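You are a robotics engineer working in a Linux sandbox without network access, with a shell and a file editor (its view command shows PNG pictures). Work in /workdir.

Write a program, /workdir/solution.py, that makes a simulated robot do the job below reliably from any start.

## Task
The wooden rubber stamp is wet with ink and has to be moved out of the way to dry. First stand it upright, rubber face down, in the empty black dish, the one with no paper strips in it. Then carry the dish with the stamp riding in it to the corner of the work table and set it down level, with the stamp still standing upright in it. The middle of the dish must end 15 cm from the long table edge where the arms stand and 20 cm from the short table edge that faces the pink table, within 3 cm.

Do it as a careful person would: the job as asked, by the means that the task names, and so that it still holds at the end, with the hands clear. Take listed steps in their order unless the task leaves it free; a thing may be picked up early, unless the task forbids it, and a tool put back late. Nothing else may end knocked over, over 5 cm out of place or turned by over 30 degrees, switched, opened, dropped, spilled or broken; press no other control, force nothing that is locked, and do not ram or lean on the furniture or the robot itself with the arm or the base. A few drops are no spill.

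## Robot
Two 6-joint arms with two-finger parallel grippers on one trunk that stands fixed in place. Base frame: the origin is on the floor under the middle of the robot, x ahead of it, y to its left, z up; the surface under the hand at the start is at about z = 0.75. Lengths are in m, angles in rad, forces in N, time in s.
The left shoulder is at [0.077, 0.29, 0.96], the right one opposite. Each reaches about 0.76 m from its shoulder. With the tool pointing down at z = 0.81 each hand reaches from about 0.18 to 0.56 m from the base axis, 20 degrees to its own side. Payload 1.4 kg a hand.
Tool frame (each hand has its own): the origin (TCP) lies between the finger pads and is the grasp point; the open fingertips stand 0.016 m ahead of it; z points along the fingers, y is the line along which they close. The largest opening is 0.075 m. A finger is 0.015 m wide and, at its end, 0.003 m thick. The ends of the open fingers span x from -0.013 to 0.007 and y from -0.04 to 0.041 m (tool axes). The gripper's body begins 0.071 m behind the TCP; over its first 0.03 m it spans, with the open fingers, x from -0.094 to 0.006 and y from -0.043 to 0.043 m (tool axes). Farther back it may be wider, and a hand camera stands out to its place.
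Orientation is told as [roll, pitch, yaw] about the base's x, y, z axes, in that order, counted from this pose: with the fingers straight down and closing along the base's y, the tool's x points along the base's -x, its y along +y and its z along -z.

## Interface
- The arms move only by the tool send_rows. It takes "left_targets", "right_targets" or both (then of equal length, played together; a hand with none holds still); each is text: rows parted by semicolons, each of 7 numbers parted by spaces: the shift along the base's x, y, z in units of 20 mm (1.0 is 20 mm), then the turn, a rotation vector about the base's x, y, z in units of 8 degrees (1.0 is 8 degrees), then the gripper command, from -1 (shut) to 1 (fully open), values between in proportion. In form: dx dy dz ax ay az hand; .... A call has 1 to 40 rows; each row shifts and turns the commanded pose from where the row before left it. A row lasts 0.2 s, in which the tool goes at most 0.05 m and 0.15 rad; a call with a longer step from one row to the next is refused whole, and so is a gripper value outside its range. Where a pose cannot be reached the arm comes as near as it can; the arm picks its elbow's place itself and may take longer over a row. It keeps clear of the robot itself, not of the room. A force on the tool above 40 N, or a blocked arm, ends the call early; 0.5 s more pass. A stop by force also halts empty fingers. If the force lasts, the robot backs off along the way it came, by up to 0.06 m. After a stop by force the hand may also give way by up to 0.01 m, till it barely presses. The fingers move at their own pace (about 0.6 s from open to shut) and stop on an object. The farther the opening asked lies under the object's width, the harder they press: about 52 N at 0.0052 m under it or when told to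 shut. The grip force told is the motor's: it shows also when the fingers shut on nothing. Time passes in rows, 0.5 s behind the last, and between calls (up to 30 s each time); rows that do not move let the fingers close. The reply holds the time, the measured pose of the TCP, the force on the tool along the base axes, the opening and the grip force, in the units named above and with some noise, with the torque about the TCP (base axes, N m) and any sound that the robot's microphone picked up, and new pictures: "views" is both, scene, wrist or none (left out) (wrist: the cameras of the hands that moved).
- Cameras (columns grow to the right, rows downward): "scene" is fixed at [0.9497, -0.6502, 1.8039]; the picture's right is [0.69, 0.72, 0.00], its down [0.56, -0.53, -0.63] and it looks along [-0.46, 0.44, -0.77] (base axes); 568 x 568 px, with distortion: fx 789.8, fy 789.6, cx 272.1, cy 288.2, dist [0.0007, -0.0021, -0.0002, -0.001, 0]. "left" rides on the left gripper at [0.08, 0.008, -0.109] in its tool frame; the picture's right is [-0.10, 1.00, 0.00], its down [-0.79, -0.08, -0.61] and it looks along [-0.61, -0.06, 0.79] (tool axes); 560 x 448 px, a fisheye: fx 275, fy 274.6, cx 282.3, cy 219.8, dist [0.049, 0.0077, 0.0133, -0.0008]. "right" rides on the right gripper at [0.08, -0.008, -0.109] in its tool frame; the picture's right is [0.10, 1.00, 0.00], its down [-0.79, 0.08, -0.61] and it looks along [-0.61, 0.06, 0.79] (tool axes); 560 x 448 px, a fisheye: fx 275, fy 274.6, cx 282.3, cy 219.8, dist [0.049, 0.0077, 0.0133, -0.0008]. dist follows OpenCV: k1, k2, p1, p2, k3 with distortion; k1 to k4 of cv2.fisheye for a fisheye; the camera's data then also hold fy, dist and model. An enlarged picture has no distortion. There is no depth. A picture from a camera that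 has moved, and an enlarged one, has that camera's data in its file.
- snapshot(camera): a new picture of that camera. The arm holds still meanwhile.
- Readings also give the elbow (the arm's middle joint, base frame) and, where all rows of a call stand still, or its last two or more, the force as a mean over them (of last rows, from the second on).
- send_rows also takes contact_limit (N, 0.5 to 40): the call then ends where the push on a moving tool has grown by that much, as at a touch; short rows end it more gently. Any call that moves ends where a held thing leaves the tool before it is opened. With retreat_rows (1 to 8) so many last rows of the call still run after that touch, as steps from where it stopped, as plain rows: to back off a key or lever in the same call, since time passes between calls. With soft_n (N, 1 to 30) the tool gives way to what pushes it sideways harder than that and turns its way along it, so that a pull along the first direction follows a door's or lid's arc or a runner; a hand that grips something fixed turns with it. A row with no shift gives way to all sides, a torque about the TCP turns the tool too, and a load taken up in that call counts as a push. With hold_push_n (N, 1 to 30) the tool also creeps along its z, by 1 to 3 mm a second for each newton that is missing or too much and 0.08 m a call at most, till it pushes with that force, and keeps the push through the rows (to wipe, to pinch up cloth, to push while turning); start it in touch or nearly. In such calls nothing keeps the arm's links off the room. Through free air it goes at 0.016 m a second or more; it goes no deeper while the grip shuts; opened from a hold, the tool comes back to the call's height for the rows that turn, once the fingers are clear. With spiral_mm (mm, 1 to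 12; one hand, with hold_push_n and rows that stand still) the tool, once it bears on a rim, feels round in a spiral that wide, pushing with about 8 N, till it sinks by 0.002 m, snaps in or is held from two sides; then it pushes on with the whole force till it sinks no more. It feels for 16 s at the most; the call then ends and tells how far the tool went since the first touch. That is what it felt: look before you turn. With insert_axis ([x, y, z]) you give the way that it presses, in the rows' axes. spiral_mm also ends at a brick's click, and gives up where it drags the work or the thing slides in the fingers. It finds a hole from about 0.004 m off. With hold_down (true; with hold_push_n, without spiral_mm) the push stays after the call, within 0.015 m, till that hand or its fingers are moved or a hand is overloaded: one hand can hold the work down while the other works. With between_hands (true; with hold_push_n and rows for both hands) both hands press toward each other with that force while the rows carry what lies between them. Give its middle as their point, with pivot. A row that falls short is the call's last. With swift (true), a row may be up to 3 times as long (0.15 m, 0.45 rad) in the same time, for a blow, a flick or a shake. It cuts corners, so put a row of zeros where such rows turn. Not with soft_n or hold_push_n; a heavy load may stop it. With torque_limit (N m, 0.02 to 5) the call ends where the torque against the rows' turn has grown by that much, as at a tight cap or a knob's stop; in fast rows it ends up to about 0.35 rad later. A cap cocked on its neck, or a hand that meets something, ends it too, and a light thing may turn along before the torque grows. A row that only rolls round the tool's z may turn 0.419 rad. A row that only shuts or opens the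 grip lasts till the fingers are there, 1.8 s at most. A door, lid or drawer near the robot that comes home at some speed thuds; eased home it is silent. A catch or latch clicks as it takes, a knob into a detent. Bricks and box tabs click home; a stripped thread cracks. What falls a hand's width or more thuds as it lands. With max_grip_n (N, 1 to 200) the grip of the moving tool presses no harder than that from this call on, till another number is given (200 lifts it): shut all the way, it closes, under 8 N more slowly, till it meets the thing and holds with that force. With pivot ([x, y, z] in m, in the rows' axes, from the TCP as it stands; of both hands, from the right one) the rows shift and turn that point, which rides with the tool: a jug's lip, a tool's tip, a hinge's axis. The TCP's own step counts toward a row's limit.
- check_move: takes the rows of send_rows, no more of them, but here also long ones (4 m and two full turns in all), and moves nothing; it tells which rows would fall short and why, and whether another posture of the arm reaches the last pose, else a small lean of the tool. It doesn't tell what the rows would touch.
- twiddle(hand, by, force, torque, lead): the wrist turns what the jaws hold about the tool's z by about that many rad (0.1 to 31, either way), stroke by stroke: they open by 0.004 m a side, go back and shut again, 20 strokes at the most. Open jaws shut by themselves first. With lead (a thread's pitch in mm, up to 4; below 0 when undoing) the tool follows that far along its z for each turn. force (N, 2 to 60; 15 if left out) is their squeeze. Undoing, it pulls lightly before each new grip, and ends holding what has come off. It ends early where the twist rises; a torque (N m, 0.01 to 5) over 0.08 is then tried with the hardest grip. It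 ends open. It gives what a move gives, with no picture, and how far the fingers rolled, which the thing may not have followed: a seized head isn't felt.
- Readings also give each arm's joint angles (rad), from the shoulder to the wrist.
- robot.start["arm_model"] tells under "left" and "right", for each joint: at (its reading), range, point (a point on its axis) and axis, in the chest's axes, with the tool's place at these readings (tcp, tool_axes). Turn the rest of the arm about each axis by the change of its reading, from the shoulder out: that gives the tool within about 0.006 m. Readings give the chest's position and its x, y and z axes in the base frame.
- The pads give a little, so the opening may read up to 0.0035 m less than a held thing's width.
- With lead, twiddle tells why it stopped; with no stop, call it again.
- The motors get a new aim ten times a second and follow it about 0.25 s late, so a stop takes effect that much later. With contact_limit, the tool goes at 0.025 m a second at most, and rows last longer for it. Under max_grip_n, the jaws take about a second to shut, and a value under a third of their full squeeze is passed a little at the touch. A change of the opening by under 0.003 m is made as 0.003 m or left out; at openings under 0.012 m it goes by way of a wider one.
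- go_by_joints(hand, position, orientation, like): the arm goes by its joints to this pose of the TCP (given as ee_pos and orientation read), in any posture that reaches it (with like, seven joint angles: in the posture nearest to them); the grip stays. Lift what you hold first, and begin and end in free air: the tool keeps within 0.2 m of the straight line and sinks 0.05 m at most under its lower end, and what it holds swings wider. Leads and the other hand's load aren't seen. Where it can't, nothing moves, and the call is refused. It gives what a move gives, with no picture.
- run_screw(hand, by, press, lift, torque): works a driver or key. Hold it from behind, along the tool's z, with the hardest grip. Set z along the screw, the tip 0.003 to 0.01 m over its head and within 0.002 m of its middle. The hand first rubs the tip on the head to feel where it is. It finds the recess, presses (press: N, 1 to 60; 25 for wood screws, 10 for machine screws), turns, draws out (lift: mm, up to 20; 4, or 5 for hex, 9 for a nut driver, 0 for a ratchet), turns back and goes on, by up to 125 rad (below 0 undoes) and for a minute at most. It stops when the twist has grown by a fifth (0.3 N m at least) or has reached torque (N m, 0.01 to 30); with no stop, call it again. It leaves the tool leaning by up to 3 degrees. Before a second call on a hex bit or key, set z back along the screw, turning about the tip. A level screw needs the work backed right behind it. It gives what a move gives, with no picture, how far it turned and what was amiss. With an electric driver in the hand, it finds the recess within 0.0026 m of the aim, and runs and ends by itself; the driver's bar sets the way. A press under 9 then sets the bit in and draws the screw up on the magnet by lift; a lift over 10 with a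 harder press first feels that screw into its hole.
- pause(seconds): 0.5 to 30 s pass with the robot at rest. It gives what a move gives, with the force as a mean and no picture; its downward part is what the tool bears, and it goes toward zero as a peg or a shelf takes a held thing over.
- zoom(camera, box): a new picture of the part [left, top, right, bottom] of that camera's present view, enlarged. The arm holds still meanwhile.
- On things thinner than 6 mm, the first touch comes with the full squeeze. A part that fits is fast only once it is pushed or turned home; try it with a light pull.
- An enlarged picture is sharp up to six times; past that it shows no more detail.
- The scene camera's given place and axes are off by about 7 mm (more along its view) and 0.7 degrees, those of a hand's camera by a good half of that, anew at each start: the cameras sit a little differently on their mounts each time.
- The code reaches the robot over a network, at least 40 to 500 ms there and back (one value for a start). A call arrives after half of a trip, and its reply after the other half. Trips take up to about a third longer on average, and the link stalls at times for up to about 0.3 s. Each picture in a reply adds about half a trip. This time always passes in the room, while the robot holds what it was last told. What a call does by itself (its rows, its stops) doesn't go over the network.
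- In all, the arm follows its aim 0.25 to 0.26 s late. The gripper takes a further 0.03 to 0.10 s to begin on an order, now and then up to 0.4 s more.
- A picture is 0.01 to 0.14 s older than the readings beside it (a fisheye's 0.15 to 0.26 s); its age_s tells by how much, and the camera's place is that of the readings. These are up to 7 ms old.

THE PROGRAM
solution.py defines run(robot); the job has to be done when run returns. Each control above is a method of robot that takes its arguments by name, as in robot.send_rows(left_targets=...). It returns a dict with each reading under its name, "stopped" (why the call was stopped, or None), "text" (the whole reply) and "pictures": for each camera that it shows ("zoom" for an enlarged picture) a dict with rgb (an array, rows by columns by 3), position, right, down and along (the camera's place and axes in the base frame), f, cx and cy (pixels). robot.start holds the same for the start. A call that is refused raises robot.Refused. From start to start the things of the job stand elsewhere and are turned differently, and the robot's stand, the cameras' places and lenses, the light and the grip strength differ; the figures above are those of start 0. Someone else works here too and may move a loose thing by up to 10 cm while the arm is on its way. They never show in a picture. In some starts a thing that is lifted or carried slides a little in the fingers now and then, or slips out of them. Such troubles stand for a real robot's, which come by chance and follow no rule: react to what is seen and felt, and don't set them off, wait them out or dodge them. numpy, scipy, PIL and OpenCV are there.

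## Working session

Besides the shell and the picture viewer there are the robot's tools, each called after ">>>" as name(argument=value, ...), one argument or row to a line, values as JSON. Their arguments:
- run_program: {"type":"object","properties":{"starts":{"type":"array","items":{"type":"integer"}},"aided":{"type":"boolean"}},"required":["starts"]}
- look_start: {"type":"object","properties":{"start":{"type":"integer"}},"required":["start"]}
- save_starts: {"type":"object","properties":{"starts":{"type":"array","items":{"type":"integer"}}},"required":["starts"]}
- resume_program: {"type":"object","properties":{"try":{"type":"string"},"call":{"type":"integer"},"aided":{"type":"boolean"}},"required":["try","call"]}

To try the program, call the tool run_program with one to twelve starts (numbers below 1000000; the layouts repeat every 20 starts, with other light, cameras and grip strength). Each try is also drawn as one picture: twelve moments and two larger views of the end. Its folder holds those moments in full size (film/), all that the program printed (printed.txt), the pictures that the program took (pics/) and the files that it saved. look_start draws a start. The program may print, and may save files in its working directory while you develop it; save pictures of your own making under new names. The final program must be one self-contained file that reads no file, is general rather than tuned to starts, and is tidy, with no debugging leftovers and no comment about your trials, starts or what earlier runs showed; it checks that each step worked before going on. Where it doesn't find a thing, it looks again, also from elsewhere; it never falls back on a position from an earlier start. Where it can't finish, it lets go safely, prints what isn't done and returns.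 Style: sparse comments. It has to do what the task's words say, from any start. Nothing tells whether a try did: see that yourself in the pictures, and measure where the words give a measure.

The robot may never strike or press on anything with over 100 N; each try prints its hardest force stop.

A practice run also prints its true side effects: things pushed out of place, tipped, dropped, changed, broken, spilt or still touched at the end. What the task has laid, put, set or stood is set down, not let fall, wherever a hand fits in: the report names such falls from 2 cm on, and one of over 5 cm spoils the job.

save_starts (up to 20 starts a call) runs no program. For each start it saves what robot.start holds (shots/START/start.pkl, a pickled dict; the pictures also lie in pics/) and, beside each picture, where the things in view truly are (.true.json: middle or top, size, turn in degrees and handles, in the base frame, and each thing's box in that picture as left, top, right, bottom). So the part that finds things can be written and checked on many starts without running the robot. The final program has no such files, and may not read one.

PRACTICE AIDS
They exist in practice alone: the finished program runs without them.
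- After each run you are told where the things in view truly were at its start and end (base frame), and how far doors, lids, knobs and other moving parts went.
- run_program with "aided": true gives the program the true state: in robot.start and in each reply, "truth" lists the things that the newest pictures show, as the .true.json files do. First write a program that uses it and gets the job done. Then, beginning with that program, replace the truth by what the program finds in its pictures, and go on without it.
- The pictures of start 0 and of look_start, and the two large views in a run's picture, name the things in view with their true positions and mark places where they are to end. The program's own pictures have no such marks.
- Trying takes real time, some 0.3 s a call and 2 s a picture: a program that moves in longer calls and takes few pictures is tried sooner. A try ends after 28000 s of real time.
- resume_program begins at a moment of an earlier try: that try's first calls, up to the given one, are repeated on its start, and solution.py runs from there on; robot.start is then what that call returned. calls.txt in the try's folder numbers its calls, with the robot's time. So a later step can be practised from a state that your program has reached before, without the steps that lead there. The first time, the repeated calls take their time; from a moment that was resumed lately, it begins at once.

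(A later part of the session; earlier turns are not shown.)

>>> run_program(
  starts=[152,153,154,155,156,157,158,159,143,142,148,151],
  aided=true,
)

```text
start 152: the program ran to its end; ended at 222 s after 167 calls; force stops 0; side effects: none; picture: runs/022_start152/film.png
truly, at the start (base frame, m): rubber stamp middle [0.549, 0.357, 0.789], turned -150.0 degrees; empty dish middle [0.515, 0.071, 0.765], turned -165.0 degrees; work table corner by the pink table top [0.48, -0.15, 0.75], turned -90.0 degrees
truly, at the end (base frame, m): rubber stamp middle [0.503, -0.139, 0.794], turned -156.0 degrees; empty dish middle [0.505, -0.145, 0.765], turned 180.0 degrees; work table corner by the pink table top [0.48, -0.15, 0.75], turned -90.0 degrees
truly, parts that move: spray button slides from 0 (shut) to 4 (open) mm: -0 at the start, -0 to -0 on the way, -0 at the end
#5 FAKED stamp [-89.4  30.    0. ]
#8 Looking again: the stamp is not where it was.
#59 FAKED both [55.1 30.4  0. ]
#62 Looking again: the stamp does not stand in the dish.
#167 Done: the stamp stands in the dish, and the dish at the corner.

start 153: the program ran to its end; ended at 151 s after 113 calls; force stops 0; side effects: none; picture: runs/022_start153/film.png
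truly, at the start (base frame, m): rubber stamp middle [0.431, 0.273, 0.789], turned 26.0 degrees; empty dish middle [0.514, 0.113, 0.765], turned -23.0 degrees; work table corner by the pink table top [0.48, -0.2, 0.75], turned -90.0 degrees
truly, at the end (base frame, m): rubber stamp middle [0.5, -0.198, 0.794], turned -13.0 degrees; empty dish middle [0.498, -0.193, 0.765], turned -74.0 degrees; work table corner by the pink table top [0.48, -0.2, 0.75], turned -90.0 degrees
truly, parts that move: spray button slides from 0 (shut) to 4 (open) mm: -0 at the start, -0 to -0 on the way, -0 at the end
#5 FAKED dish [ 47.6 -72.    0. ]
#51 FAKED both [65.3 65.4  0. ]
#54 Looking again: the dish is not where it was.
#113 Done: the stamp stands in the dish, and the dish at the corner.

start 154: the program ran to its end; ended at 146 s after 108 calls; force stops 0; side effects: none; picture: runs/022_start154/film.png
truly, at the start (base frame, m): rubber stamp middle [0.506, 0.322, 0.789], turned 54.0 degrees; empty dish middle [0.496, 0.044, 0.765], turned 72.0 degrees; work table corner by the pink table top [0.43, -0.15, 0.75], turned -90.0 degrees
truly, at the end (base frame, m): rubber stamp middle [0.45, -0.144, 0.794], turned 24.0 degrees; empty dish middle [0.452, -0.149, 0.765], turned 69.0 degrees; work table corner by the pink table top [0.43, -0.15, 0.75], turned -90.0 degrees
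truly, parts that move: spray button slides from 0 (shut) to 4 (open) mm: -0 at the start, -0 to -0 on the way, -0 at the end
#5 FAKED dish [-28.7  15.4   0. ]
#50 FAKED both [-51.3  82.    0. ]
#53 Looking again: the dish is not where it was.
#108 Done: the stamp stands in the dish, and the dish at the corner.

start 155: the program ran to its end; ended at 165 s after 104 calls; force stops 0; side effects: none; picture: runs/022_start155/film.png
truly, at the start (base frame, m): rubber stamp middle [0.407, 0.204, 0.789], turned 166.0 degrees; empty dish middle [0.478, 0.011, 0.765], turned 176.0 degrees; work table corner by the pink table top [0.43, -0.2, 0.75], turned -90.0 degrees; metal sheet middle [0.729, 0.062, 0.751], turned -93.0 degrees; candle jar middle [0.789, 0.149, 0.798], turned -20.0 degrees
truly, at the end (base frame, m): rubber stamp middle [0.452, -0.184, 0.794], turned -177.0 degrees; empty dish middle [0.454, -0.191, 0.765], turned 161.0 degrees; work table corner by the pink table top [0.43, -0.2, 0.75], turned -90.0 degrees
#5 FAKED dish [46.1  4.6  0. ]
#47 FAKED both [-18.9  78.8   0. ]
#50 Looking again: the dish is not where it was.
#104 Done: the stamp stands in the dish, and the dish at the corner.

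start 156: the program ran to its end; ended at 186 s after 149 calls; force stops 0; side effects: none; picture: runs/022_start156/film.png
truly, at the start (base frame, m): rubber stamp middle [0.46, 0.339, 0.789], turned 28.0 degrees; empty dish middle [0.562, 0.112, 0.765], turned 106.0 degrees; work table corner by the pink table top [0.48, -0.15, 0.75], turned -90.0 degrees
truly, at the end (base frame, m): rubber stamp middle [0.496, -0.143, 0.794], turned 16.0 degrees; empty dish middle [0.498, -0.149, 0.765], turned 101.0 degrees; work table corner by the pink table top [0.48, -0.15, 0.75], turned -90.0 degrees
truly, parts that move: spray button slides from 0 (shut) to 4 (open) mm: -0 at the start, -0 to -0 on the way, -0 at the end
#5 FAKED dish [-15.8 -39.2   0. ]
#55 FAKED both [-28.  -72.1   0. ]
#58 Looking again: the stamp does not stand in the dish.
#149 Done: the stamp stands in the dish, and the dish at the corner.

start 157: the program ran to its end; ended at 128 s after 108 calls; force stops 0; side effects: none; picture: runs/022_start157/film.png
truly, at the start (base frame, m): rubber stamp middle [0.493, 0.198, 0.789], turned -165.0 degrees; empty dish middle [0.446, 0.006, 0.765], turned 63.0 degrees; work table corner by the pink table top [0.43, -0.25, 0.75], turned -90.0 degrees; record card middle [0.698, 0.614, 0.751], turned -88.0 degrees
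truly, at the end (base frame, m): rubber stamp middle [0.44, -0.235, 0.794], turned -157.0 degrees; empty dish middle [0.444, -0.242, 0.765], turned 61.0 degrees; work table corner by the pink table top [0.43, -0.25, 0.75], turned -90.0 degrees
truly, parts that move: spray button slides from 0 (shut) to 4 (open) mm: -0 at the start, -0 to -0 on the way, -0 at the end
#5 FAKED stamp [11.  38.2  0. ]
#53 FAKED both [-69.2 -39.4   0. ]
#56 Looking again: the stamp does not stand in the dish.
#108 Done: the stamp stands in the dish, and the dish at the corner.

start 158: the program ran to its end; ended at 180 s after 130 calls; force stops 0; side effects: none; picture: runs/022_start158/film.png
truly, at the start (base frame, m): rubber stamp middle [0.516, 0.392, 0.789], turned -122.0 degrees; empty dish middle [0.38, 0.095, 0.765], turned 47.0 degrees; work table corner by the pink table top [0.43, -0.15, 0.75], turned -90.0 degrees
truly, at the end (base frame, m): rubber stamp middle [0.453, -0.139, 0.794], turned -175.0 degrees; empty dish middle [0.451, -0.146, 0.765], turned 6.0 degrees; work table corner by the pink table top [0.43, -0.15, 0.75], turned -90.0 degrees
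truly, parts that move: spray button slides from 0 (shut) to 4 (open) mm: -0 at the start, -0 to -0 on the way, -0 at the end
#5 FAKED dish [  1.5 -68.3   0. ]
#57 FAKED both [44.7 24.1  0. ]
#81 Looking again: the right arm stopped in row 6 (right hand): the held thing left the tool; the commanded pose is now the measured one.
#130 Done: the stamp stands in the dish, and the dish at the corner.

start 159: the program ran to its end; ended at 157 s after 118 calls; force stops 0; side effects: none; picture: runs/022_start159/film.png
truly, at the start (base frame, m): rubber stamp middle [0.577, 0.227, 0.789], turned -169.0 degrees; empty dish middle [0.449, 0.11, 0.765], turned -81.0 degrees; work table corner by the pink table top [0.48, -0.2, 0.75], turned -90.0 degrees
truly, at the end (base frame, m): rubber stamp middle [0.493, -0.211, 0.794], turned 176.0 degrees; empty dish middle [0.493, -0.203, 0.765], turned -119.0 degrees; work table corner by the pink table top [0.48, -0.2, 0.75], turned -90.0 degrees
truly, parts that move: spray button slides from 0 (shut) to 4 (open) mm: -0 at the start, -0 to -0 on the way, -0 at the end
#5 FAKED stamp [-9.8 72.2  0. ]
#8 Looking again: the stamp is not where it was.
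#57 FAKED both [64.1 76.6  0. ]
#60 Looking again: the dish is not where it was.
#118 Done: the stamp stands in the dish, and the dish at the corner.

start 143: the program ran to its end; ended at 219 s after 135 calls; force stops 0; side effects: none; picture: runs/022_start143/film.png
truly, at the start (base frame, m): rubber stamp middle [0.554, 0.242, 0.789], turned 15.0 degrees; empty dish middle [0.563, 0.141, 0.765], turned 16.0 degrees; work table corner by the pink table top [0.53, -0.15, 0.75], turned -90.0 degrees
truly, at the end (base frame, m): rubber stamp middle [0.541, -0.142, 0.794], turned 21.0 degrees; empty dish middle [0.544, -0.149, 0.765], turned 10.0 degrees; work table corner by the pink table top [0.53, -0.15, 0.75], turned -90.0 degrees
truly, parts that move: spray button slides from 0 (shut) to 4 (open) mm: -0 at the start, -0 to -0 on the way, -0 at the end
#5 FAKED dish [-21.5 -57.9   0. ]
#42 FAKED both [-33.6  41.8   0. ]
#45 Looking again: the stamp does not stand in the dish.
#135 Done: the stamp stands in the dish, and the dish at the corner.

start 142: the program ran to its end; ended at 136 s after 99 calls; force stops 0; side effects: none; picture: runs/022_start142/film.png
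truly, at the start (base frame, m): rubber stamp middle [0.487, 0.137, 0.789], turned 169.0 degrees; empty dish middle [0.376, 0.053, 0.765], turned -97.0 degrees; work table corner by the pink table top [0.43, -0.2, 0.75], turned -90.0 degrees
truly, at the end (base frame, m): rubber stamp middle [0.433, -0.191, 0.794], turned -179.0 degrees; empty dish middle [0.435, -0.197, 0.765], turned -123.0 degrees; work table corner by the pink table top [0.43, -0.2, 0.75], turned -90.0 degrees
truly, parts that move: spray button slides from 0 (shut) to 4 (open) mm: -0 at the start, -0 to -0 on the way, -0 at the end
#5 FAKED dish [  3.9 -82.9   0. ]
#52 FAKED both [44.5 26.2  0. ]
#99 Done: the stamp stands in the dish, and the dish at the corner.

start 148: the program ran to its end; ended at 142 s after 92 calls; force stops 0; side effects: none; picture: runs/022_start148/film.png
truly, at the start (base frame, m): rubber stamp middle [0.429, 0.18, 0.789], turned 22.0 degrees; empty dish middle [0.367, 0.027, 0.765], turned 119.0 degrees; work table corner by the pink table top [0.43, -0.2, 0.75], turned -90.0 degrees
truly, at the end (base frame, m): rubber stamp middle [0.447, -0.193, 0.794], turned -32.0 degrees; empty dish middle [0.451, -0.185, 0.765], turned 69.0 degrees; work table corner by the pink table top [0.43, -0.2, 0.75], turned -90.0 degrees
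#5 FAKED dish [ 82.5 -52.    0. ]
#41 FAKED both [ 65.5 -52.2   0. ]
#44 Looking again: the dish is not where it was.
#92 Done: the stamp stands in the dish, and the dish at the corner.

start 151: the program ran to its end; ended at 132 s after 105 calls; force stops 0; side effects: none; picture: runs/022_start151/film.png
truly, at the start (base frame, m): rubber stamp middle [0.432, 0.248, 0.789], turned -90.0 degrees; empty dish middle [0.513, 0.143, 0.765], turned 85.0 degrees; work table corner by the pink table top [0.48, -0.15, 0.75], turned -90.0 degrees
truly, at the end (base frame, m): rubber stamp middle [0.488, -0.149, 0.794], turned -144.0 degrees; empty dish middle [0.487, -0.154, 0.765], turned 90.0 degrees; work table corner by the pink table top [0.48, -0.15, 0.75], turned -90.0 degrees
#5 FAKED dish [-58.7  -2.3   0. ]
#41 FAKED both [ 60.  -53.7   0. ]
#44 Looking again: the dish is not where it was.
#105 Done: the stamp stands in the dish, and the dish at the corner.
```

```bash
cd /workdir && ls dev runs && cat dev/build.sh && wc -l dev/p*.py && cat dev/p1_head.py
```

```text
dev:
bench.py
bench2.py
bench3.py
build.sh
calib.py
debug_tail.py
final_err.py
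fits.pkl
kin.py
lib.py
moved.py
p1_head.py
p2_vision.py
p3_arm.py
p4_job.py
replay.py
show.py
sol_v1_dbg.py
t1.py
t2.py
t3.py
t4.py
t5.py
util.py
v0.py
x1.py
x2.py
x3.py
x_common.py

runs:
002_start11
003_start11
004_start15
008_start0
009_start1
009_start10
009_start2
009_start3
009_start4
009_start5
009_start6
009_start7
009_start8
009_start9
010_start11
010_start12
010_start13
010_start14
010_start15
010_start16
010_start17
010_start18
010_start19
010_start23
010_start24
010_start25
011_start7
012_start40
012_start41
012_start42
012_start45
012_start47
012_start48
013_start100
013_start101
013_start102
013_start103
013_start104
013_start105
013_start106
013_start107
013_start108
013_start109
013_start110
013_start111
014_start41
015_start41
016_start48
017_start45
018_start42
019_start45
020_start45
021_start123
021_start126
021_start129
021_start130
021_start131
021_start132
021_start133
021_start134
021_start135
021_start136
021_start137
021_start138
022_start142
022_start143
022_start148
022_start151
022_start152
022_start153
022_start154
022_start155
022_start156
022_start157
022_start158
022_start159
cd /workdir; cat dev/p[0-9]_*.py > solution.py
if [ "$1" = dbg ]; then cat dev/debug_tail.py >> solution.py; [ -n "$2" ] && cat "$2" >> solution.py; fi
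python3 -c "import solution" && wc -l solution.py
  125 dev/p1_head.py
  436 dev/p2_vision.py
  155 dev/p3_arm.py
  546 dev/p4_job.py
 1262 total
"""Stand the rubber stamp in the empty dish, then carry the dish to the table's corner."""
from collections import namedtuple
from functools import partial

import cv2
import numpy as np
from scipy.ndimage import map_coordinates
from scipy.spatial.transform import Rotation

TABLE_Z = 0.75
FARTHEST = 0.75  # how far ahead the things of the job are looked for
FROM_LONG_EDGE, FROM_SHORT_EDGE = 0.15, 0.20

RIM_RADIUS, RIM_TUBE, DISH_HEIGHT, DISH_FLOOR = 0.0505, 0.0032, 0.030, 0.005
BLOCK_LENGTH, BLOCK_WIDTH, BLOCK_BOTTOM, BLOCK_TOP = 0.062, 0.030, 0.004, 0.022
NECK_PROFILE = [(0.0088, 0.022), (0.0068, 0.0474)]
KNOB_PROFILE = [(0.0068, 0.0474), (0.0143, 0.061), (0.0135, 0.0722), (0.0118, 0.0755), (0.005, 0.078)]
# Sections of a finger: z, back and front x in the tool frame, thickness.
FINGER = [(0.016, -0.0055, 0.006, 0.0027), (0.003, -0.014, 0.0066, 0.0045), (-0.012, -0.028, 0.0066, 0.0072),
          (-0.046, -0.080, 0.007, 0.024)]
FINGERTIP = np.array([0.0, 0.0, FINGER[0][0]])
CAMERA, CAMERA_RADIUS = np.array([0.08, 0.0, -0.109]), 0.03
WIDE_OPEN, PAD_SETBACK = 0.075, 0.0004

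KNOB = np.array([0.0, 0.0, 0.064])
KNOB_IN_HAND, KNOB_AT_TIPS = np.array([-0.0055, 0.0, -0.003]), np.array([-0.001, 0.0, 0.008])
RIM_GRIP = np.array([-0.006, 0.0485, 0.026])  # TCP from the dish's foot: ahead, aside, up
RIM_OPENING, KNOB_OPENING = 0.020, 0.046
LIGHT_GRIP, KNOB_GRIP, RIM_PINCH = 3, 30, 45
STAMP_ASIDE = 0.006
STAMP_LIFT, DISH_LIFT = 0.043, 0.022
STANDING_PITCH = np.radians([-45, 55])  # the hand's limits while a stamp in it stands on the table
UPRIGHT = np.radians(12)
DANGLE = np.radians(44)  # the lean at which the stamp stops swinging down in a light grip

MAP_CELL = 0.002
BLUR = 1.5  # pixels by which a colour spreads
PASSABLE, LIKELY, CERTAIN = 0.4, 0.5, 0.85

UP = np.array([0.0, 0.0, 1.0])
TOOL_DOWN = np.diag([-1.0, 1.0, -1.0])

Pose = namedtuple('Pose', 'p R')
Sight = namedtuple('Sight', 'p R quality')
Scene = namedtuple('Scene', 'dish stamp goal')
Grip = namedtuple('Grip', 'cost arm yaw pitch side')


class Trouble(Exception):
    """A step has gone wrong, and the scene has to be looked at anew."""


# ---------------------------------------------------------------- geometry

def turn(vector):
    return cv2.Rodrigues(np.asarray(vector, float))[0]


def turn_between(a, b):
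    return Rotation.from_matrix(b @ a.T).as_rotvec()


def unit(v):
    return v / (np.linalg.norm(v, axis=-1, keepdims=True) + 1e-12)


def heading(v):
    return np.arctan2(v[1], v[0])


def towards(angle):
    return np.array([np.cos(angle), np.sin(angle), 0.0])


def wrap(angle, period=2 * np.pi):
    return (angle + period / 2) % period - period / 2


def lean(R):
    return np.arccos(np.clip(R[2, 2], -1, 1))


def apart(a, b):
    return np.linalg.norm(a[:2] - b[:2])


def ramp(x, low, high):
    return np.clip((x - low) / (high - low), 0, 1)


def lathe(profile):
    a = np.linspace(0, 2 * np.pi, 32, endpoint=False)
    return np.vstack([np.c_[r * np.cos(a), r * np.sin(a), np.full(len(a), z)] for r, z in profile])


def box(xs, ys, zs):
    return np.array([[x, y, z] for x in xs for y in ys for z in zs])


def placed(points, pose):
    return points @ pose.R.T + pose.p


def compose(a, b):
    return Pose(a.p + a.R @ b.p, a.R @ b.R)


def inverse(a):
    return Pose(-a.p @ a.R, a.R.T)


def shifted(pose, by):
    return Pose(pose.p + by, pose.R)


def righting(R):
    """The shortest turn that makes a frame's z axis vertical."""
    return turn(unit(np.cross(R[:, 2], UP)) * lean(R))


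def hand(yaw, pitch):
    """Tool axes with the fingers down, then swung forward by pitch, facing along yaw."""
    return turn(UP * yaw) @ turn([0, -pitch, 0]) @ TOOL_DOWN
```

```bash
cd /workdir && cat dev/p2_vision.py
```

```text
# ---------------------------------------------------------------- pictures

class View:
    """A picture with its camera, and colour maps measured against the table's colour."""

    def __init__(self, picture):
        self.c = np.array(picture['position'], float)
        u, _, vt = np.linalg.svd(np.array([picture['right'], picture['down'], picture['along']], float))
        self.R = u @ vt
        self.f = np.array([picture['f'], picture.get('fy', picture['f'])], float)
        self.mid = np.array([picture['cx'], picture['cy']], float)
        self.fisheye = picture.get('model') == 'fisheye'
        self.dist = np.array(picture.get('dist', np.zeros(5)), float)
        self.size = np.array(picture['rgb'].shape[1::-1])
        self.near = self.c[2] < TABLE_Z + 0.45
        self.covers = []

        self.rgb = cv2.GaussianBlur(picture['rgb'].astype(np.float32), (0, 0), 0.8)
        log = np.log(cv2.GaussianBlur(self.rgb, (0, 0), 0.6) + 8)
        rg, gb = log[..., 0] - log[..., 1], log[..., 1] - log[..., 2]
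        orange = (rg > 0.12) & (gb > 0.25 * rg) & (gb < 1.3 * rg) & (self.rgb[..., 0] > 90)
        if orange.sum() < 100:
            orange[:] = True
        table = np.median(self.rgb[orange], axis=0)
        rg0, gb0 = np.median(rg[orange]), np.median(gb[orange])
        self.light = self.rgb.sum(2) / table.sum()
        yellowness = (self.rgb[..., 1] - self.rgb[..., 2]) / max(table[1] - table[2], 10)
        vivid = np.maximum(ramp(yellowness, 0.65, 0.95), ramp(gb - gb0, 0.08, 0.18))
        self.wood = ramp(gb - rg - (gb0 - rg0), 0.08, 0.20) * vivid
        self.redness = (self.rgb[..., 0] - self.rgb[..., 1]) / max(table[0] - table[1], 10)
        self.black = (1 - ramp(self.redness, 0.22, 0.42)) * (1 - ramp(self.light, 0.6, 0.9))
        self.white = ramp(self.light, 0.9, 1.1) * (self.redness < 0.35) * (self.wood < 0.3)
        self.around_dish = np.minimum(self.redness + 0.3 * self.light + 0.4 * ramp(self.light, 0.6, 1.0), 0.8)
        self.wood_or_label = np.maximum(self.wood, ramp(self.light, 0.9, 1.1) * (self.redness < 0.6))
        self.table = (self.redness > 0.45) & (yellowness > 0.45) & (self.light > 0.3) & (self.wood < 0.5)

    def move(self, by):
        self.c, self.R = placed(self.c, by), self.R @ by.R.T
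        self.covers = [(placed(hull, by), margin) for hull, margin in self.covers]

    def local(self, points):
        return (points - self.c) @ self.R.T

    def bend(self, angle):
        k, a2 = self.dist, angle * angle
        return angle * (1 + a2 * (k[0] + a2 * (k[1] + a2 * (k[2] + a2 * k[3]))))

    def project(self, points):
        q = self.local(points)
        if self.fisheye:
            r = np.hypot(q[..., 0], q[..., 1]) + 1e-12
            xy = q[..., :2] * (self.bend(np.arctan2(r, q[..., 2])) / r)[..., None]
        else:
            z = np.maximum(q[..., 2], 1e-3)
            x, y = q[..., 0] / z, q[..., 1] / z
            k1, k2, p1, p2, k3 = self.dist
            r2 = x * x + y * y
            g = 1 + r2 * (k1 + r2 * (k2 + r2 * k3))
            xy = np.stack([x * g + 2 * p1 * x * y + p2 * (r2 + 2 * x * x),
                           y * g + p1 * (r2 + 2 * y * y) + 2 * p2 * x * y], -1)
        return xy * self.f + self.mid

    def ray(self, pixels):
        xy = (np.asarray(pixels, float) - self.mid) / self.f
        r = np.linalg.norm(xy, axis=-1, keepdims=True) + 1e-12
        angles = np.linspace(0, 1.5, 300)
        a = np.interp(r, self.bend(angles), angles) if self.fisheye else np.arctan(r)
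        return np.concatenate([xy / r * np.sin(a), np.cos(a)], -1) @ self.R

    def at_height(self, pixels, z):
        d = self.ray(pixels)
        return self.c + d * (z - self.c[2]) / np.minimum(d[..., 2:], -1e-3)

    def scale(self, point):
        """Pixels to the metre at a point."""
        return self.f[0] / np.linalg.norm(point - self.c)

    def shows(self, pixels, margin=3):
        ok = np.all((pixels > margin) & (pixels < self.size - 1 - margin), -1)
        return ok & (np.linalg.norm(pixels - self.mid, axis=-1) < 1.12 * self.f[0]) if self.fisheye else ok

    def sample(self, image, pixels):
        return map_coordinates(image, [pixels[..., 1], pixels[..., 0]], order=1, mode='nearest')

    def flat(self, points):
        q = self.local(points)
        return q[:, :2] / np.maximum(q[:, 2:], 1e-3)

    def hull(self, points):
        return points[cv2.convexHull(self.flat(points).astype(np.float32), returnPoints=False)[:, 0]]

    def within(self, points, hull, margin=0.0):
        """Which points appear inside a hull's outline, widened by a margin in metres."""
        corners = self.flat(hull)
        edge = unit(np.roll(corners, -1, 0) - corners)
        d = self.flat(points)[:, None] - corners
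        depth = (edge[:, 0] * d[..., 1] - edge[:, 1] * d[..., 0]).min(1)
        return depth > -margin / np.linalg.norm(hull.mean(0) - self.c)

    def trace(self, hull, hiders=(), step=0.0015):
        """Evenly spaced points round a hull's outline, and the outline's direction at each."""
        edge = np.roll(hull, -1, 0) - hull
        length = np.linalg.norm(np.cross(edge, unit(hull - self.c)), axis=1) + 1e-9
        ends = np.r_[0, np.cumsum(length)]
        s = np.arange(step / 2, ends[-1], step)
        k = np.searchsorted(ends, s) - 1
        points = hull[k] + edge[k] * ((s - ends[k]) / length[k])[:, None]
        keep = np.ones(len(points), bool)
        for other in hiders:
            keep &= ~self.within(points, other, 0.0008)
        return points[keep], edge[k][keep]

    def visible(self, points, directions, hiders=()):
        """The points that nothing covers, their pixels and their outward normals."""
        pixels = self.project(points)
        along = unit(self.project(points + 1e-4 * unit(directions)) - pixels)
        keep = self.shows(pixels)
        for hull, margin in list(self.covers) + list(hiders):
            keep &= ~self.within(points, hull, margin)
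        return points[keep], pixels[keep], np.c_[along[:, 1], -along[:, 0]][keep]


def joined(*traces):
    return tuple(np.vstack(part) for part in zip(*traces))


class Stamp:
    block = box((-BLOCK_LENGTH / 2, BLOCK_LENGTH / 2), (-BLOCK_WIDTH / 2, BLOCK_WIDTH / 2), (BLOCK_BOTTOM, BLOCK_TOP))
    neck, knob = lathe(NECK_PROFILE), lathe(KNOB_PROFILE)
    surface = np.vstack([knob, box(np.linspace(-0.5, 0.5, 17) * BLOCK_LENGTH, np.linspace(-0.5, 0.5, 9) * BLOCK_WIDTH,
                                   (0.0, BLOCK_TOP))])
    middle = 0.035
    standing = [turn(UP * yaw) for yaw in np.radians(np.arange(0, 180, 15))]
    fallen = [Rotation.from_euler('zyz', [roll, tilt, yaw], degrees=True).as_matrix()
              for roll, tilts in ((0, (30, 55, 85, 112)), (90, (35, 62, 90)), (45, (55,)), (135, (55,)))
              for tilt in tilts for yaw in range(0, 360, 15)]

    def hulls(self, view, pose):
        """The outlines of the block, of its upper face, of the neck and of the knob."""
        axis = np.abs(pose.R[2]).argmax()
        spokes = self.block - self.block.mean(0)
        face = (self.block - 0.0004 * np.sign(spokes))[spokes[:, axis] * pose.R[2, axis] > 0]
        return [view.hull(placed(part, pose)) for part in (self.block, face, self.neck, self.knob)]

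    def traces(self, view, pose, hulls):
        block, face, neck, knob = hulls
        if (view.c - pose.p) @ pose.R[:, 2] > BLOCK_TOP:
            return view.trace(face, [neck, knob]), view.trace(neck, [knob]), view.trace(knob)
        return view.trace(face), view.trace(neck, [block, knob]), view.trace(knob, [block])

    def edges(self, view, pose):
        face, neck, knob = self.traces(view, pose, self.hulls(view, pose))
        sides = np.abs(unit(neck[1]) @ pose.R[:, 2]) > 0.8
        free = (knob[0] - pose.p) @ pose.R[:, 2] > KNOB_PROFILE[0][1] + 0.001
        return view.visible(*joined(face, [part[sides] for part in neck], [part[free] for part in knob]))

    def hiders(self, view, pose):
        return [(hull, 0.002) for hull in self.hulls(view, pose)] if pose else []

    def probes(self, view, pose, gap):
        block, _, neck, knob = hulls = self.hulls(view, pose)
        outline = view.trace(block, [neck, knob]), view.trace(neck, [block, knob]), view.trace(knob, [block, neck])
        _, inner, n_in = view.visible(*joined(*self.traces(view, pose, hulls)))
        _, outer, n_out = view.visible(*joined(*outline))
        inside = view.wood_or_label if np.abs(pose.R[2]).argmax() == 1 else view.wood
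        return (inside, inner - gap * n_in), (1 - view.wood, outer + (gap + BLUR) * n_out)

    def contrast(self, view, lines):
        profile = np.stack([view.sample(view.rgb[..., k], lines) for k in range(3)], -1)
        wood = view.sample(view.wood, lines)
        step = np.linalg.norm(profile[:, :-4] - profile[:, 4:], axis=-1) / 100
        return step * (0.2 + 0.8 * np.maximum(wood[:, :-4], wood[:, 4:]))


class Dish:
    surface = lathe([(RIM_RADIUS, z) for z in np.linspace(0, DISH_HEIGHT, 6)])
    spokes = np.array([towards(a) for a in np.radians(np.arange(0, 360, 3))])
    middle = DISH_HEIGHT

    def __init__(self, hiders=()):
        self.hiders = hiders

    def edges(self, view, pose):
        # The glossy rim stops mirroring the table where its reflected ray turns level.
        out = self.spokes
        core = out * RIM_RADIUS + UP * (DISH_HEIGHT - RIM_TUBE)
        sight = (view.c - pose.p) @ pose.R - core
        rise = np.arctan2(sight[:, 2], (sight * out).sum(1))[:, None] / 2
        points = core + RIM_TUBE * (out * np.cos(rise) + UP * np.sin(rise))
        return view.visible(placed(points, pose), np.cross(out, UP) @ pose.R.T, self.hiders)

    def probes(self, view, pose, gap):
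        _, pixels, normals = self.edges(view, pose)
        return (view.black, pixels - 1.5 * gap * normals), (1 - view.black, pixels + 1.5 * gap * normals)

    def contrast(self, view, lines):
        profile = view.sample(view.around_dish, lines)
        return profile[:, 4:] - profile[:, :-4]


class Fingertips:
    middle = 0.0

    def __init__(self, width):
        self.parts = [finger(width, side, FINGER[:3]) for side in (-1, 1)]

    def edges(self, view, pose):
        X, T = joined(*(view.trace(view.hull(placed(part, pose)), step=0.0007) for part in self.parts))
        low = (X - pose.p) @ pose.R[:, 2] > FINGER[2][0] + 0.004
        return view.visible(X[low], T[low])

    def probes(self, view, pose, gap):
        _, pixels, normals = self.edges(view, pose)
        bright = ramp(view.light, 0.35, 0.6)
        return (1 - bright, pixels - 0.6 * gap * normals), (bright, pixels + gap * normals)

    def contrast(self, view, lines):
        profile = view.sample(view.light, lines)
        return (profile[:, 4:] - profile[:, :-4]) / 2


def lowest(stamp):
    return placed(Stamp.surface, stamp)[:, 2].min()


def finger(width, side, sections):
    face = width / 2 + PAD_SETBACK
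    return np.vstack([box((back, front), (side * face, side * (face + thickness)), (z,))
                      for z, back, front, thickness in sections])


def match(view, shape, pose, shifts=np.zeros((1, 2)), gap=None):
    """How well the colours just inside and outside the outline agree with it, 1 at best."""
    gap = gap or max(1.2, 0.0012 * view.scale(pose.p))
    total = np.full(len(shifts), -1.0)
    for image, pixels in shape.probes(view, pose, gap):
        if len(pixels) < 25:
            return np.zeros(len(shifts))
        at = np.clip(np.rint(pixels[None] + shifts[:, None]), 0, view.size - 1).astype(int)
        total += image[at[..., 1], at[..., 0]].mean(1)
    return total


def slide(view, shape, pose, reach):
    """Shift a pose across the picture to its best match."""
    middle = pose.p + shape.middle * pose.R[:, 2]
    step = max(1.0, 0.0015 * view.scale(middle))
    s = np.arange(-round(reach / 0.0015), round(reach / 0.0015) + 1) * step
    shifts = np.stack(np.meshgrid(s, s), -1).reshape(-1, 2)
    scores = match(view, shape, pose, shifts, 1.2 * step)
    best = scores.argmax()
    moved = view.c + view.ray(view.project(middle) + shifts[best]) * np.linalg.norm(middle - view.c)
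    return Sight(pose.p + moved - middle, pose.R, scores[best])


def refine(view, shape, pose, sigma, prior=None):
    """Pull the outline onto the picture's edges; sigma is the trust in the prior's place and turn."""
    prior = prior or pose
    p, R = pose.p, pose.R
    stiffness = 1 / np.square(sigma)
    for size in (0.003, 0.003, 0.002, 0.002, 0.0015, 0.0015, 0.0012):
        points, pixels, normals = shape.edges(view, Pose(p, R))
        if len(points) < 20:
            return Sight(p, R, 0.0)
        reach = max(2.0, np.round(size * view.scale(p)))
        s = np.arange(-reach - 1.5, reach + 1.6, 0.5)
        response = shape.contrast(view, pixels[:, None] + normals[:, None] * s[:, None])
        s = s[2:-2]
        k = (response * np.exp(-0.5 * (s / reach) ** 2))[:, 1:-1].argmax(1) + 1
        before, peak, after = (response[np.arange(len(k)), k + i] for i in (-1, 0, 1))
        miss = s[k] + 0.5 * np.clip(0.5 * (before - after) / np.minimum(before - 2 * peak + after, -1e-9), -1, 1)
        strength = ramp(peak, 0.04, 0.16)

        motions = list(np.eye(3)) + [np.cross(axis, points - p) for axis in np.eye(3)]
        J = np.stack([((view.project(points + 1e-5 * m) - pixels) * normals).sum(1) / 1e-5 for m in motions], 1)
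        pull = stiffness * np.r_[prior.p - p, turn_between(R, prior.R)]
        x = np.zeros(6)
        for _ in range(4):
            w = strength / (1 + ((miss - J @ x) / (0.25 * reach)) ** 2) / (0.6 * reach) ** 2
            x = np.linalg.solve((J.T * w) @ J + np.diag(stiffness), (J.T * w) @ miss + pull)
        p, R = p + x[:3], turn(x[3:]) @ R
    return Sight(p, R, match(view, shape, Pose(p, R))[0])


def locate(view, shape, guesses, reach, depths=(1.0,), sigma=(0.05, 0.05, 0.03, 0.1, 0.1, 1.0), tries=3,
           worth=lambda sight: sight.quality):
    """The best fit near any of the guessed poses, each tried at several distances from the camera."""
    rough = []
    for guess in guesses:
        sight = guess.p + shape.middle * guess.R[:, 2] - view.c
        rough += [slide(view, shape, Pose(guess.p + (k - 1) * sight, guess.R), reach) for k in depths]
    rough.sort(key=worth, reverse=True)
    best = max((refine(view, shape, s, sigma) for s in rough[:tries] + guesses[:1]), key=worth)
    return best._replace(quality=worth(best))


def from_above(view, image, z):
    """A picture laid flat on the plane at height z, over the part of the room near the arms."""
    x, y = np.meshgrid(np.arange(0.15, 0.95, MAP_CELL), np.arange(-0.70, 0.75, MAP_CELL), indexing='ij')
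    points = np.stack([x, y, np.full(x.shape, z)], -1)
    pixels = view.project(points).astype(np.float32)
    shown = view.shows(pixels) & (view.local(points)[..., 2] > 0.03)
    return cv2.remap(image.astype(np.float32), pixels, None, cv2.INTER_LINEAR) * shown, shown, points


def holds_paper(view, dish):
    """Paper strips show as thin white lines that run across a dish's rim."""
    a = np.linspace(0, 2 * np.pi, 360, endpoint=False)
    radii = RIM_RADIUS + np.linspace(-0.012, 0.012, 9)
    rings = dish.p + UP * DISH_HEIGHT + radii[:, None, None] * np.c_[np.cos(a), np.sin(a), 0 * a]
    return (view.sample(view.white, view.project(rings)) > 0.5).any(1).all()


def find_dish(view, shape):
    black, shown, points = from_above(view, view.black, TABLE_Z + DISH_HEIGHT)
    r = MAP_CELL * np.hypot(*np.mgrid[-36:37, -36:37])
    score = np.zeros(black.shape, np.float32)
    for radius in np.array([0.92, 1.0, 1.08]) * (RIM_RADIUS + RIM_TUBE):
        inner, outer = ((np.abs(r - radius - d) < 0.003).astype(np.float32) for d in (-0.005, 0.005))
        score = np.maximum(score, cv2.filter2D(black, -1, inner / inner.sum())
                           + cv2.filter2D(shown - black, -1, outer / outer.sum()) - 1)
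    score[points[..., 0] > FARTHEST] = 0
    best, most = None, 0.3
    for _ in range(3):
        at = np.unravel_index(score.argmax(), score.shape)
        if score[at] < 0.25:
            break
        score[np.linalg.norm(points - points[at], axis=-1) < 0.06] = 0
        guess = Pose(points[at] - UP * DISH_HEIGHT, np.eye(3))
        dish = locate(view, shape, [guess], 0.009, np.linspace(0.92, 1.08, 5))
        proof = dish.quality * len(shape.edges(view, dish)[0]) / len(Dish.spokes)
        if dish.quality > PASSABLE and proof > most and abs(dish.p[2] - TABLE_Z) < 0.08 and not holds_paper(view, dish):
            best, most = dish, proof
    return best


def wood_patches(view):
    """The pixels of each patch of wood colour on the table that is about as large as the stamp."""
    mask = cv2.morphologyEx((view.wood > 0.5).astype(np.uint8), cv2.MORPH_OPEN, np.ones((3, 3)))
    mask = cv2.morphologyEx(mask, cv2.MORPH_CLOSE, np.ones((5, 5)))
    count, labels, stats, middles = cv2.connectedComponentsWithStats(mask)
    patches = []
    for k in range(1, count):
        area, point = stats[k, cv2.CC_STAT_AREA], view.at_height(middles[k], TABLE_Z + Stamp.middle)
        size = area / view.scale(point) ** 2
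        if 0.0005 < size < 0.005 and 0.2 < point[0] < FARTHEST and abs(point[1]) < 0.7:
            patches.append((abs(size - 0.002), np.argwhere(labels == k)[::1 + area // 200, ::-1]))
    return [pixels for _, pixels in sorted(patches, key=lambda patch: patch[0])[:3]]


def stamp_worth(view, patch, stamp):
    """A fit's quality, less where it leaves some of the patch unexplained or has edges that the picture lacks."""
    shape, wood = Stamp(), view.c + view.ray(patch)
    covered = np.any([view.within(wood, hull, 0.002) for hull in shape.hulls(view, stamp)], axis=0)
    _, pixels, normals = shape.edges(view, stamp)
    if len(pixels) == 0:
        return 0.0
    contrast = shape.contrast(view, pixels[:, None] + normals[:, None] * np.linspace(-3, 3, 13)[:, None]).max(1)
    return stamp.quality * covered.mean() * ramp(contrast, 0.02, 0.08).mean() - 0.05 * (lean(stamp.R) > UPRIGHT)


def find_stamp(view):
    found = []
    for patch in wood_patches(view):
        middle = view.at_height(patch.mean(0), TABLE_Z + Stamp.middle)
        depths = (0.92, 1.0, 1.08) if view.near else (1.0,)
        for turns in (Stamp.standing, Stamp.fallen):
            guesses = [Pose(middle - Stamp.middle * R[:, 2], R) for R in turns]
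            stamp = locate(view, Stamp(), guesses, 0.015, depths, tries=3 + len(turns) // 30,
                           worth=partial(stamp_worth, view, patch))
            if view.shows(view.project(placed(Stamp.surface, stamp))).mean() > 0.9:
                if stamp.quality > CERTAIN:
                    return stamp
                found.append(stamp)
    return max((s for s in found if s.quality > LIKELY), key=lambda s: s.quality, default=None)


def bare_spots(view):
    """Places on the table with nothing near them."""
    table, _, points = from_above(view, view.table, TABLE_Z)
    gap = MAP_CELL * cv2.distanceTransform((cv2.blur(table, (3, 3)) > 0.5).astype(np.uint8), cv2.DIST_L2, 5)
    return list(points[::15, ::15][gap[::15, ::15] > 0.06])


def table_edge(view, border, facing, inside, outward):
    """The line (normal, offset) through most border points that has the table top on one side."""
    border = border[facing @ outward[:2] > 0.85]
    votes, line = 0.06 / MAP_CELL, None
    for angle in heading(outward) + np.radians(np.arange(-20, 20.1, 0.5)):
        normal = towards(angle)[:2]
        d = border @ normal
        offsets = np.percentile(inside @ normal, 98) + np.arange(0, 0.12, MAP_CELL)
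        near = np.abs(d - offsets[:, None]) < 0.003
        k = near.sum(1).argmax()
        if near[k].sum() > votes:
            votes, line = near[k].sum(), (normal, border[near[k]])
    if line is None:
        return None

    # The top ends where its brightness first falls off; the shaded side may show beyond.
    normal, points = line
    s = np.arange(-0.03, 0.012, 0.001)
    across = points[:, None] + s[:, None] * normal
    pixels = view.project(np.concatenate([across, np.full(across.shape[:2] + (1,), TABLE_Z)], -1))
    profile = view.sample(np.minimum(view.light, view.redness), pixels)
    fall = profile[:, :-4] - profile[:, 4:]
    usual = np.median(fall, axis=0)
    first = np.argmax(usual > 0.4 * usual.max())
    points = points + s[2 + first + fall[:, first:first + 7].argmax(1), None] * normal
    dx, dy, x, y = cv2.fitLine(points.astype(np.float32), cv2.DIST_HUBER, 0.001, 1e-4, 1e-4)[:, 0]
    normal = np.array([dy, -dx]) * np.sign(np.array([dy, -dx]) @ normal)
    return normal, normal @ [x, y]


def find_goal(view):
    """The dish's place, from the edge at the arms and the short edge at the pink table on their right."""
    table, shown, points = from_above(view, view.table, TABLE_Z)
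    mask = cv2.morphologyEx((table > 0.5).astype(np.uint8), cv2.MORPH_OPEN, np.ones((7, 7)))
    count, labels, stats, _ = cv2.connectedComponentsWithStats(mask)
    if count < 2:
        return None
    mask = (labels == 1 + stats[1:, cv2.CC_STAT_AREA].argmax()).astype(np.uint8)
    at = (mask > cv2.erode(mask, np.ones((3, 3)))) & (cv2.erode(shown.astype(np.uint8), np.ones((7, 7))) > 0)
    border = points[at]
    facing = -unit(np.stack(np.gradient(cv2.GaussianBlur(mask.astype(np.float32), (0, 0), 2)), -1)[at])
    free = border[:, 0] < FARTHEST
    for hull, _ in view.covers:
        free &= ~view.within(border, hull, 0.015)
    edges = [table_edge(view, border[free, :2], facing[free], points[mask > 0][::5, :2], outward)
             for outward in (towards(np.pi), towards(-np.pi / 2))]
    if any(edge is None for edge in edges) or abs(edges[0][0] @ edges[1][0]) > 0.1:
        return None
    normals, offsets = (np.array(part) for part in zip(*edges))
    return np.r_[np.linalg.solve(normals, offsets - [FROM_LONG_EDGE, FROM_SHORT_EDGE]), TABLE_Z]
```

```bash
cd /workdir && cat dev/p3_arm.py
```

```text
# ---------------------------------------------------------------- arms

class Arm:
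    """One arm. Its poses are the motors' readings, turned by the skew that its camera has seen."""

    def __init__(self, robot, name):
        self.robot, self.name, self.reading = robot, name, robot.start
        model = robot.start['arm_model'][name]
        chest = Pose(np.array(robot.start['chest position']), np.array(robot.start['chest axes']).T)
        self.joints = [i for i, axis in enumerate(model['axis']) if np.any(axis)]
        self.at, self.limits, points, axes = (np.array(model[k])[self.joints] for k in ('at', 'range', 'point', 'axis'))
        self.points, self.axes = placed(points, chest), unit(axes @ chest.R.T)
        self.tool = compose(chest, Pose(np.array(model['tcp']), np.array(model['tool_axes']).T))
        self.shoulder = self.points[0]
        self.opening = WIDE_OPEN
        self.skew = np.zeros(3)
        self.mount, self.mount_quality = np.zeros(3), 0.5

    def chain(self, q):
        link, points, axes = Pose(np.zeros(3), np.eye(3)), [], []
        for point, axis, angle in zip(self.points, self.axes, q - self.at):
            points.append(placed(point, link))
            axes.append(link.R @ axis)
            R = turn(axis * angle)
            link = compose(link, Pose(point - R @ point, R))
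        return compose(link, self.tool), np.array(points), np.array(axes)

    def strain(self, pose):
        """How awkward a tool pose is for this arm; infinite where it has no reach to spare."""
        if apart(pose.p, self.shoulder) > 0.70:
            return np.inf
        q = np.array([self.azimuth(pose.p) * self.axes[0, 2], 0.9, 1.3, 0.7, 1.57, 0.0])
        for _ in range(14):
            tool, points, axes = self.chain(q)
            miss = np.r_[pose.p - tool.p, 0.2 * turn_between(tool.R, pose.R)]
            if np.linalg.norm(miss) < 0.001:
                break
            J = np.vstack([np.cross(axes, tool.p - points).T, 0.2 * axes.T])
            step = np.linalg.solve(J.T @ J + 1e-5 * np.eye(6), J.T @ miss)
            q = np.clip(q + step * min(1, 0.6 / np.abs(step).max()), self.limits[:, 0] + 0.15, self.limits[:, 1] - 0.15)
        elbow, swing, roll = q[2], q[4] - np.pi / 2, q[5]
        if np.linalg.norm(miss) > 0.001 or elbow < 0.65:
            return np.inf
        return 6 * max(0, 1.2 - elbow) ** 2 + swing ** 2 + 0.5 * roll ** 2

    def links(self):
        tool, points, _ = self.chain(np.array(self.reading[self.name + '_joint angles'])[self.joints])
        ends = np.vstack([points, tool.p, placed(CAMERA, tool)])
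        ball = 0.06 * unit(box((-1, 0, 1), (-1, 0, 1), (-1, 0, 1)))
        return [np.vstack([a + ball, b + ball]) for a, b in zip(ends, ends[1:])]

    def azimuth(self, point):
        return heading(point - self.shoulder)

    def skew_at(self, point):
        return turn(turn(UP * self.azimuth(point)) @ self.skew)

    @property
    def pose(self):
        p = np.array(self.reading[self.name + '_ee_pos'])
        R = Rotation.from_euler('xyz', self.reading[self.name + '_orientation']).as_matrix() @ TOOL_DOWN
        return Pose(p, self.skew_at(p) @ R)

    @property
    def width(self):
        return self.reading[self.name + '_gripper_width']

    @property
    def holding(self):
        return self.opening == 0 and self.width > 0.0025

    def send(self, steps, **options):
        grip = 2 * self.opening / WIDE_OPEN - 1
        rows = [np.r_[step[:3] / 0.02, step[3:] / np.radians(8), grip] for step in steps]
        text = ';'.join(' '.join(f'{x:.4f}' for x in row) for row in rows)
        self.reading = self.robot.send_rows(**{self.name + '_targets': text}, **options)
        stopped = self.reading['stopped']
        if stopped:
            self.reading = self.robot.pause(seconds=1.0)
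            raise Trouble(f'the {self.name} arm {stopped}')

    def nudge(self, shift, spin=np.zeros(3), speed=0.05):
        count = int(min(38, 1 + max(np.linalg.norm(shift) / (0.2 * speed), np.linalg.norm(spin) / 0.08)))
        t = np.linspace(0, 1, count + 1)
        self.send([part * np.r_[shift, spin] for part in np.diff(t * t * (3 - 2 * t))] + [np.zeros(6)])

    def move(self, goal, speed=0.05, within=None):
        """Go straight to a pose; with a tolerance, go on till the soft joints have got there."""
        for _ in range(5 if within else 1):
            now = self.pose
            spin = turn_between(self.skew_at(now.p).T @ now.R, self.skew_at(goal.p).T @ goal.R)
            self.nudge(goal.p - now.p, spin, speed)
            if within and np.linalg.norm(goal.p - self.pose.p) < within:
                break
        if within and np.linalg.norm(goal.p - self.pose.p) > within + 0.01:
            raise Trouble(f'the {self.name} hand does not get where it should')

    def set_opening(self, opening, **options):
        self.opening = opening
        self.send([np.zeros(6)] * 4, **options)

    def lower(self, gap, give=0.006):
        """Lower a held thing that is about gap above its support, till the arm no longer follows."""
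        start = self.pose.p
        lag = 0.0
        for _ in range(int((gap + 0.06) / 0.003)):
            before = self.pose.p[2]
            self.nudge(-0.003 * UP)
            lag = max(0.0, lag + 0.003 - (before - self.pose.p[2]))
            left = gap - (start[2] - self.pose.p[2])
            if lag > give + 2 * max(0.0, left):
                if lag > give + 0.004:
                    self.nudge(UP * (lag - give))
                return
        raise Trouble('the support is not felt')

    def rise(self, z):
        now = self.pose
        if now.p[2] < z:
            self.move(shifted(now, UP * (z - now.p[2])))

    def park(self):
        outward = np.sign(self.shoulder[1]) * 0.55
        goal = Pose(np.r_[(self.shoulder + 0.26 * towards(outward))[:2], TABLE_Z + 0.22], hand(outward / 2, 0.15))
        if np.linalg.norm(goal.p - self.pose.p) > 0.03:
            self.rise(TABLE_Z + 0.12)
            self.move(goal, 0.15)

    def look(self):
        view = View(self.robot.snapshot(camera=self.name)['pictures'][self.name])
        tool = self.pose
        skew = self.skew_at(tool.p)
        view.move(Pose(tool.p - skew @ tool.p, skew))
        if self.mount_quality < 0.9 and self.width > 0.07:
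            tips = locate(view, Fingertips(self.width), [tool], 0.012, (0.94, 1.0, 1.06), [0.01] * 3 + [0.002] * 3)
            if tips.quality > self.mount_quality and np.linalg.norm(tips.p - tool.p) < 0.02:
                self.mount, self.mount_quality = (tool.p - tips.p) @ tool.R, tips.quality
        view.c = view.c + tool.R @ self.mount
        parts = [finger(self.width, side, FINGER[k:k + 2]) for side in (-1, 1) for k in range(3)]
        parts.append(box((-0.094, 0.008), (-0.07, 0.07), (-0.046, -0.12)))
        view.covers = [(view.hull(placed(part, tool)), 0.002) for part in parts]
        return view

    def level_by(self, view, thing):
        """Take a standing thing's axis for the true vertical. Returns the turn that this gives to all in view."""
        R, at = righting(thing.R), self.pose.p
        skew = turn(UP * -self.azimuth(at)) @ turn_between(np.eye(3), R @ self.skew_at(at))
        if np.linalg.norm(skew) > 0.2:
            raise Trouble('a thing that should stand flat is tilted')
        self.skew = skew * [1, 1, 0]
        change = Pose(at - R @ at, R)
        view.move(change)
        return change
```

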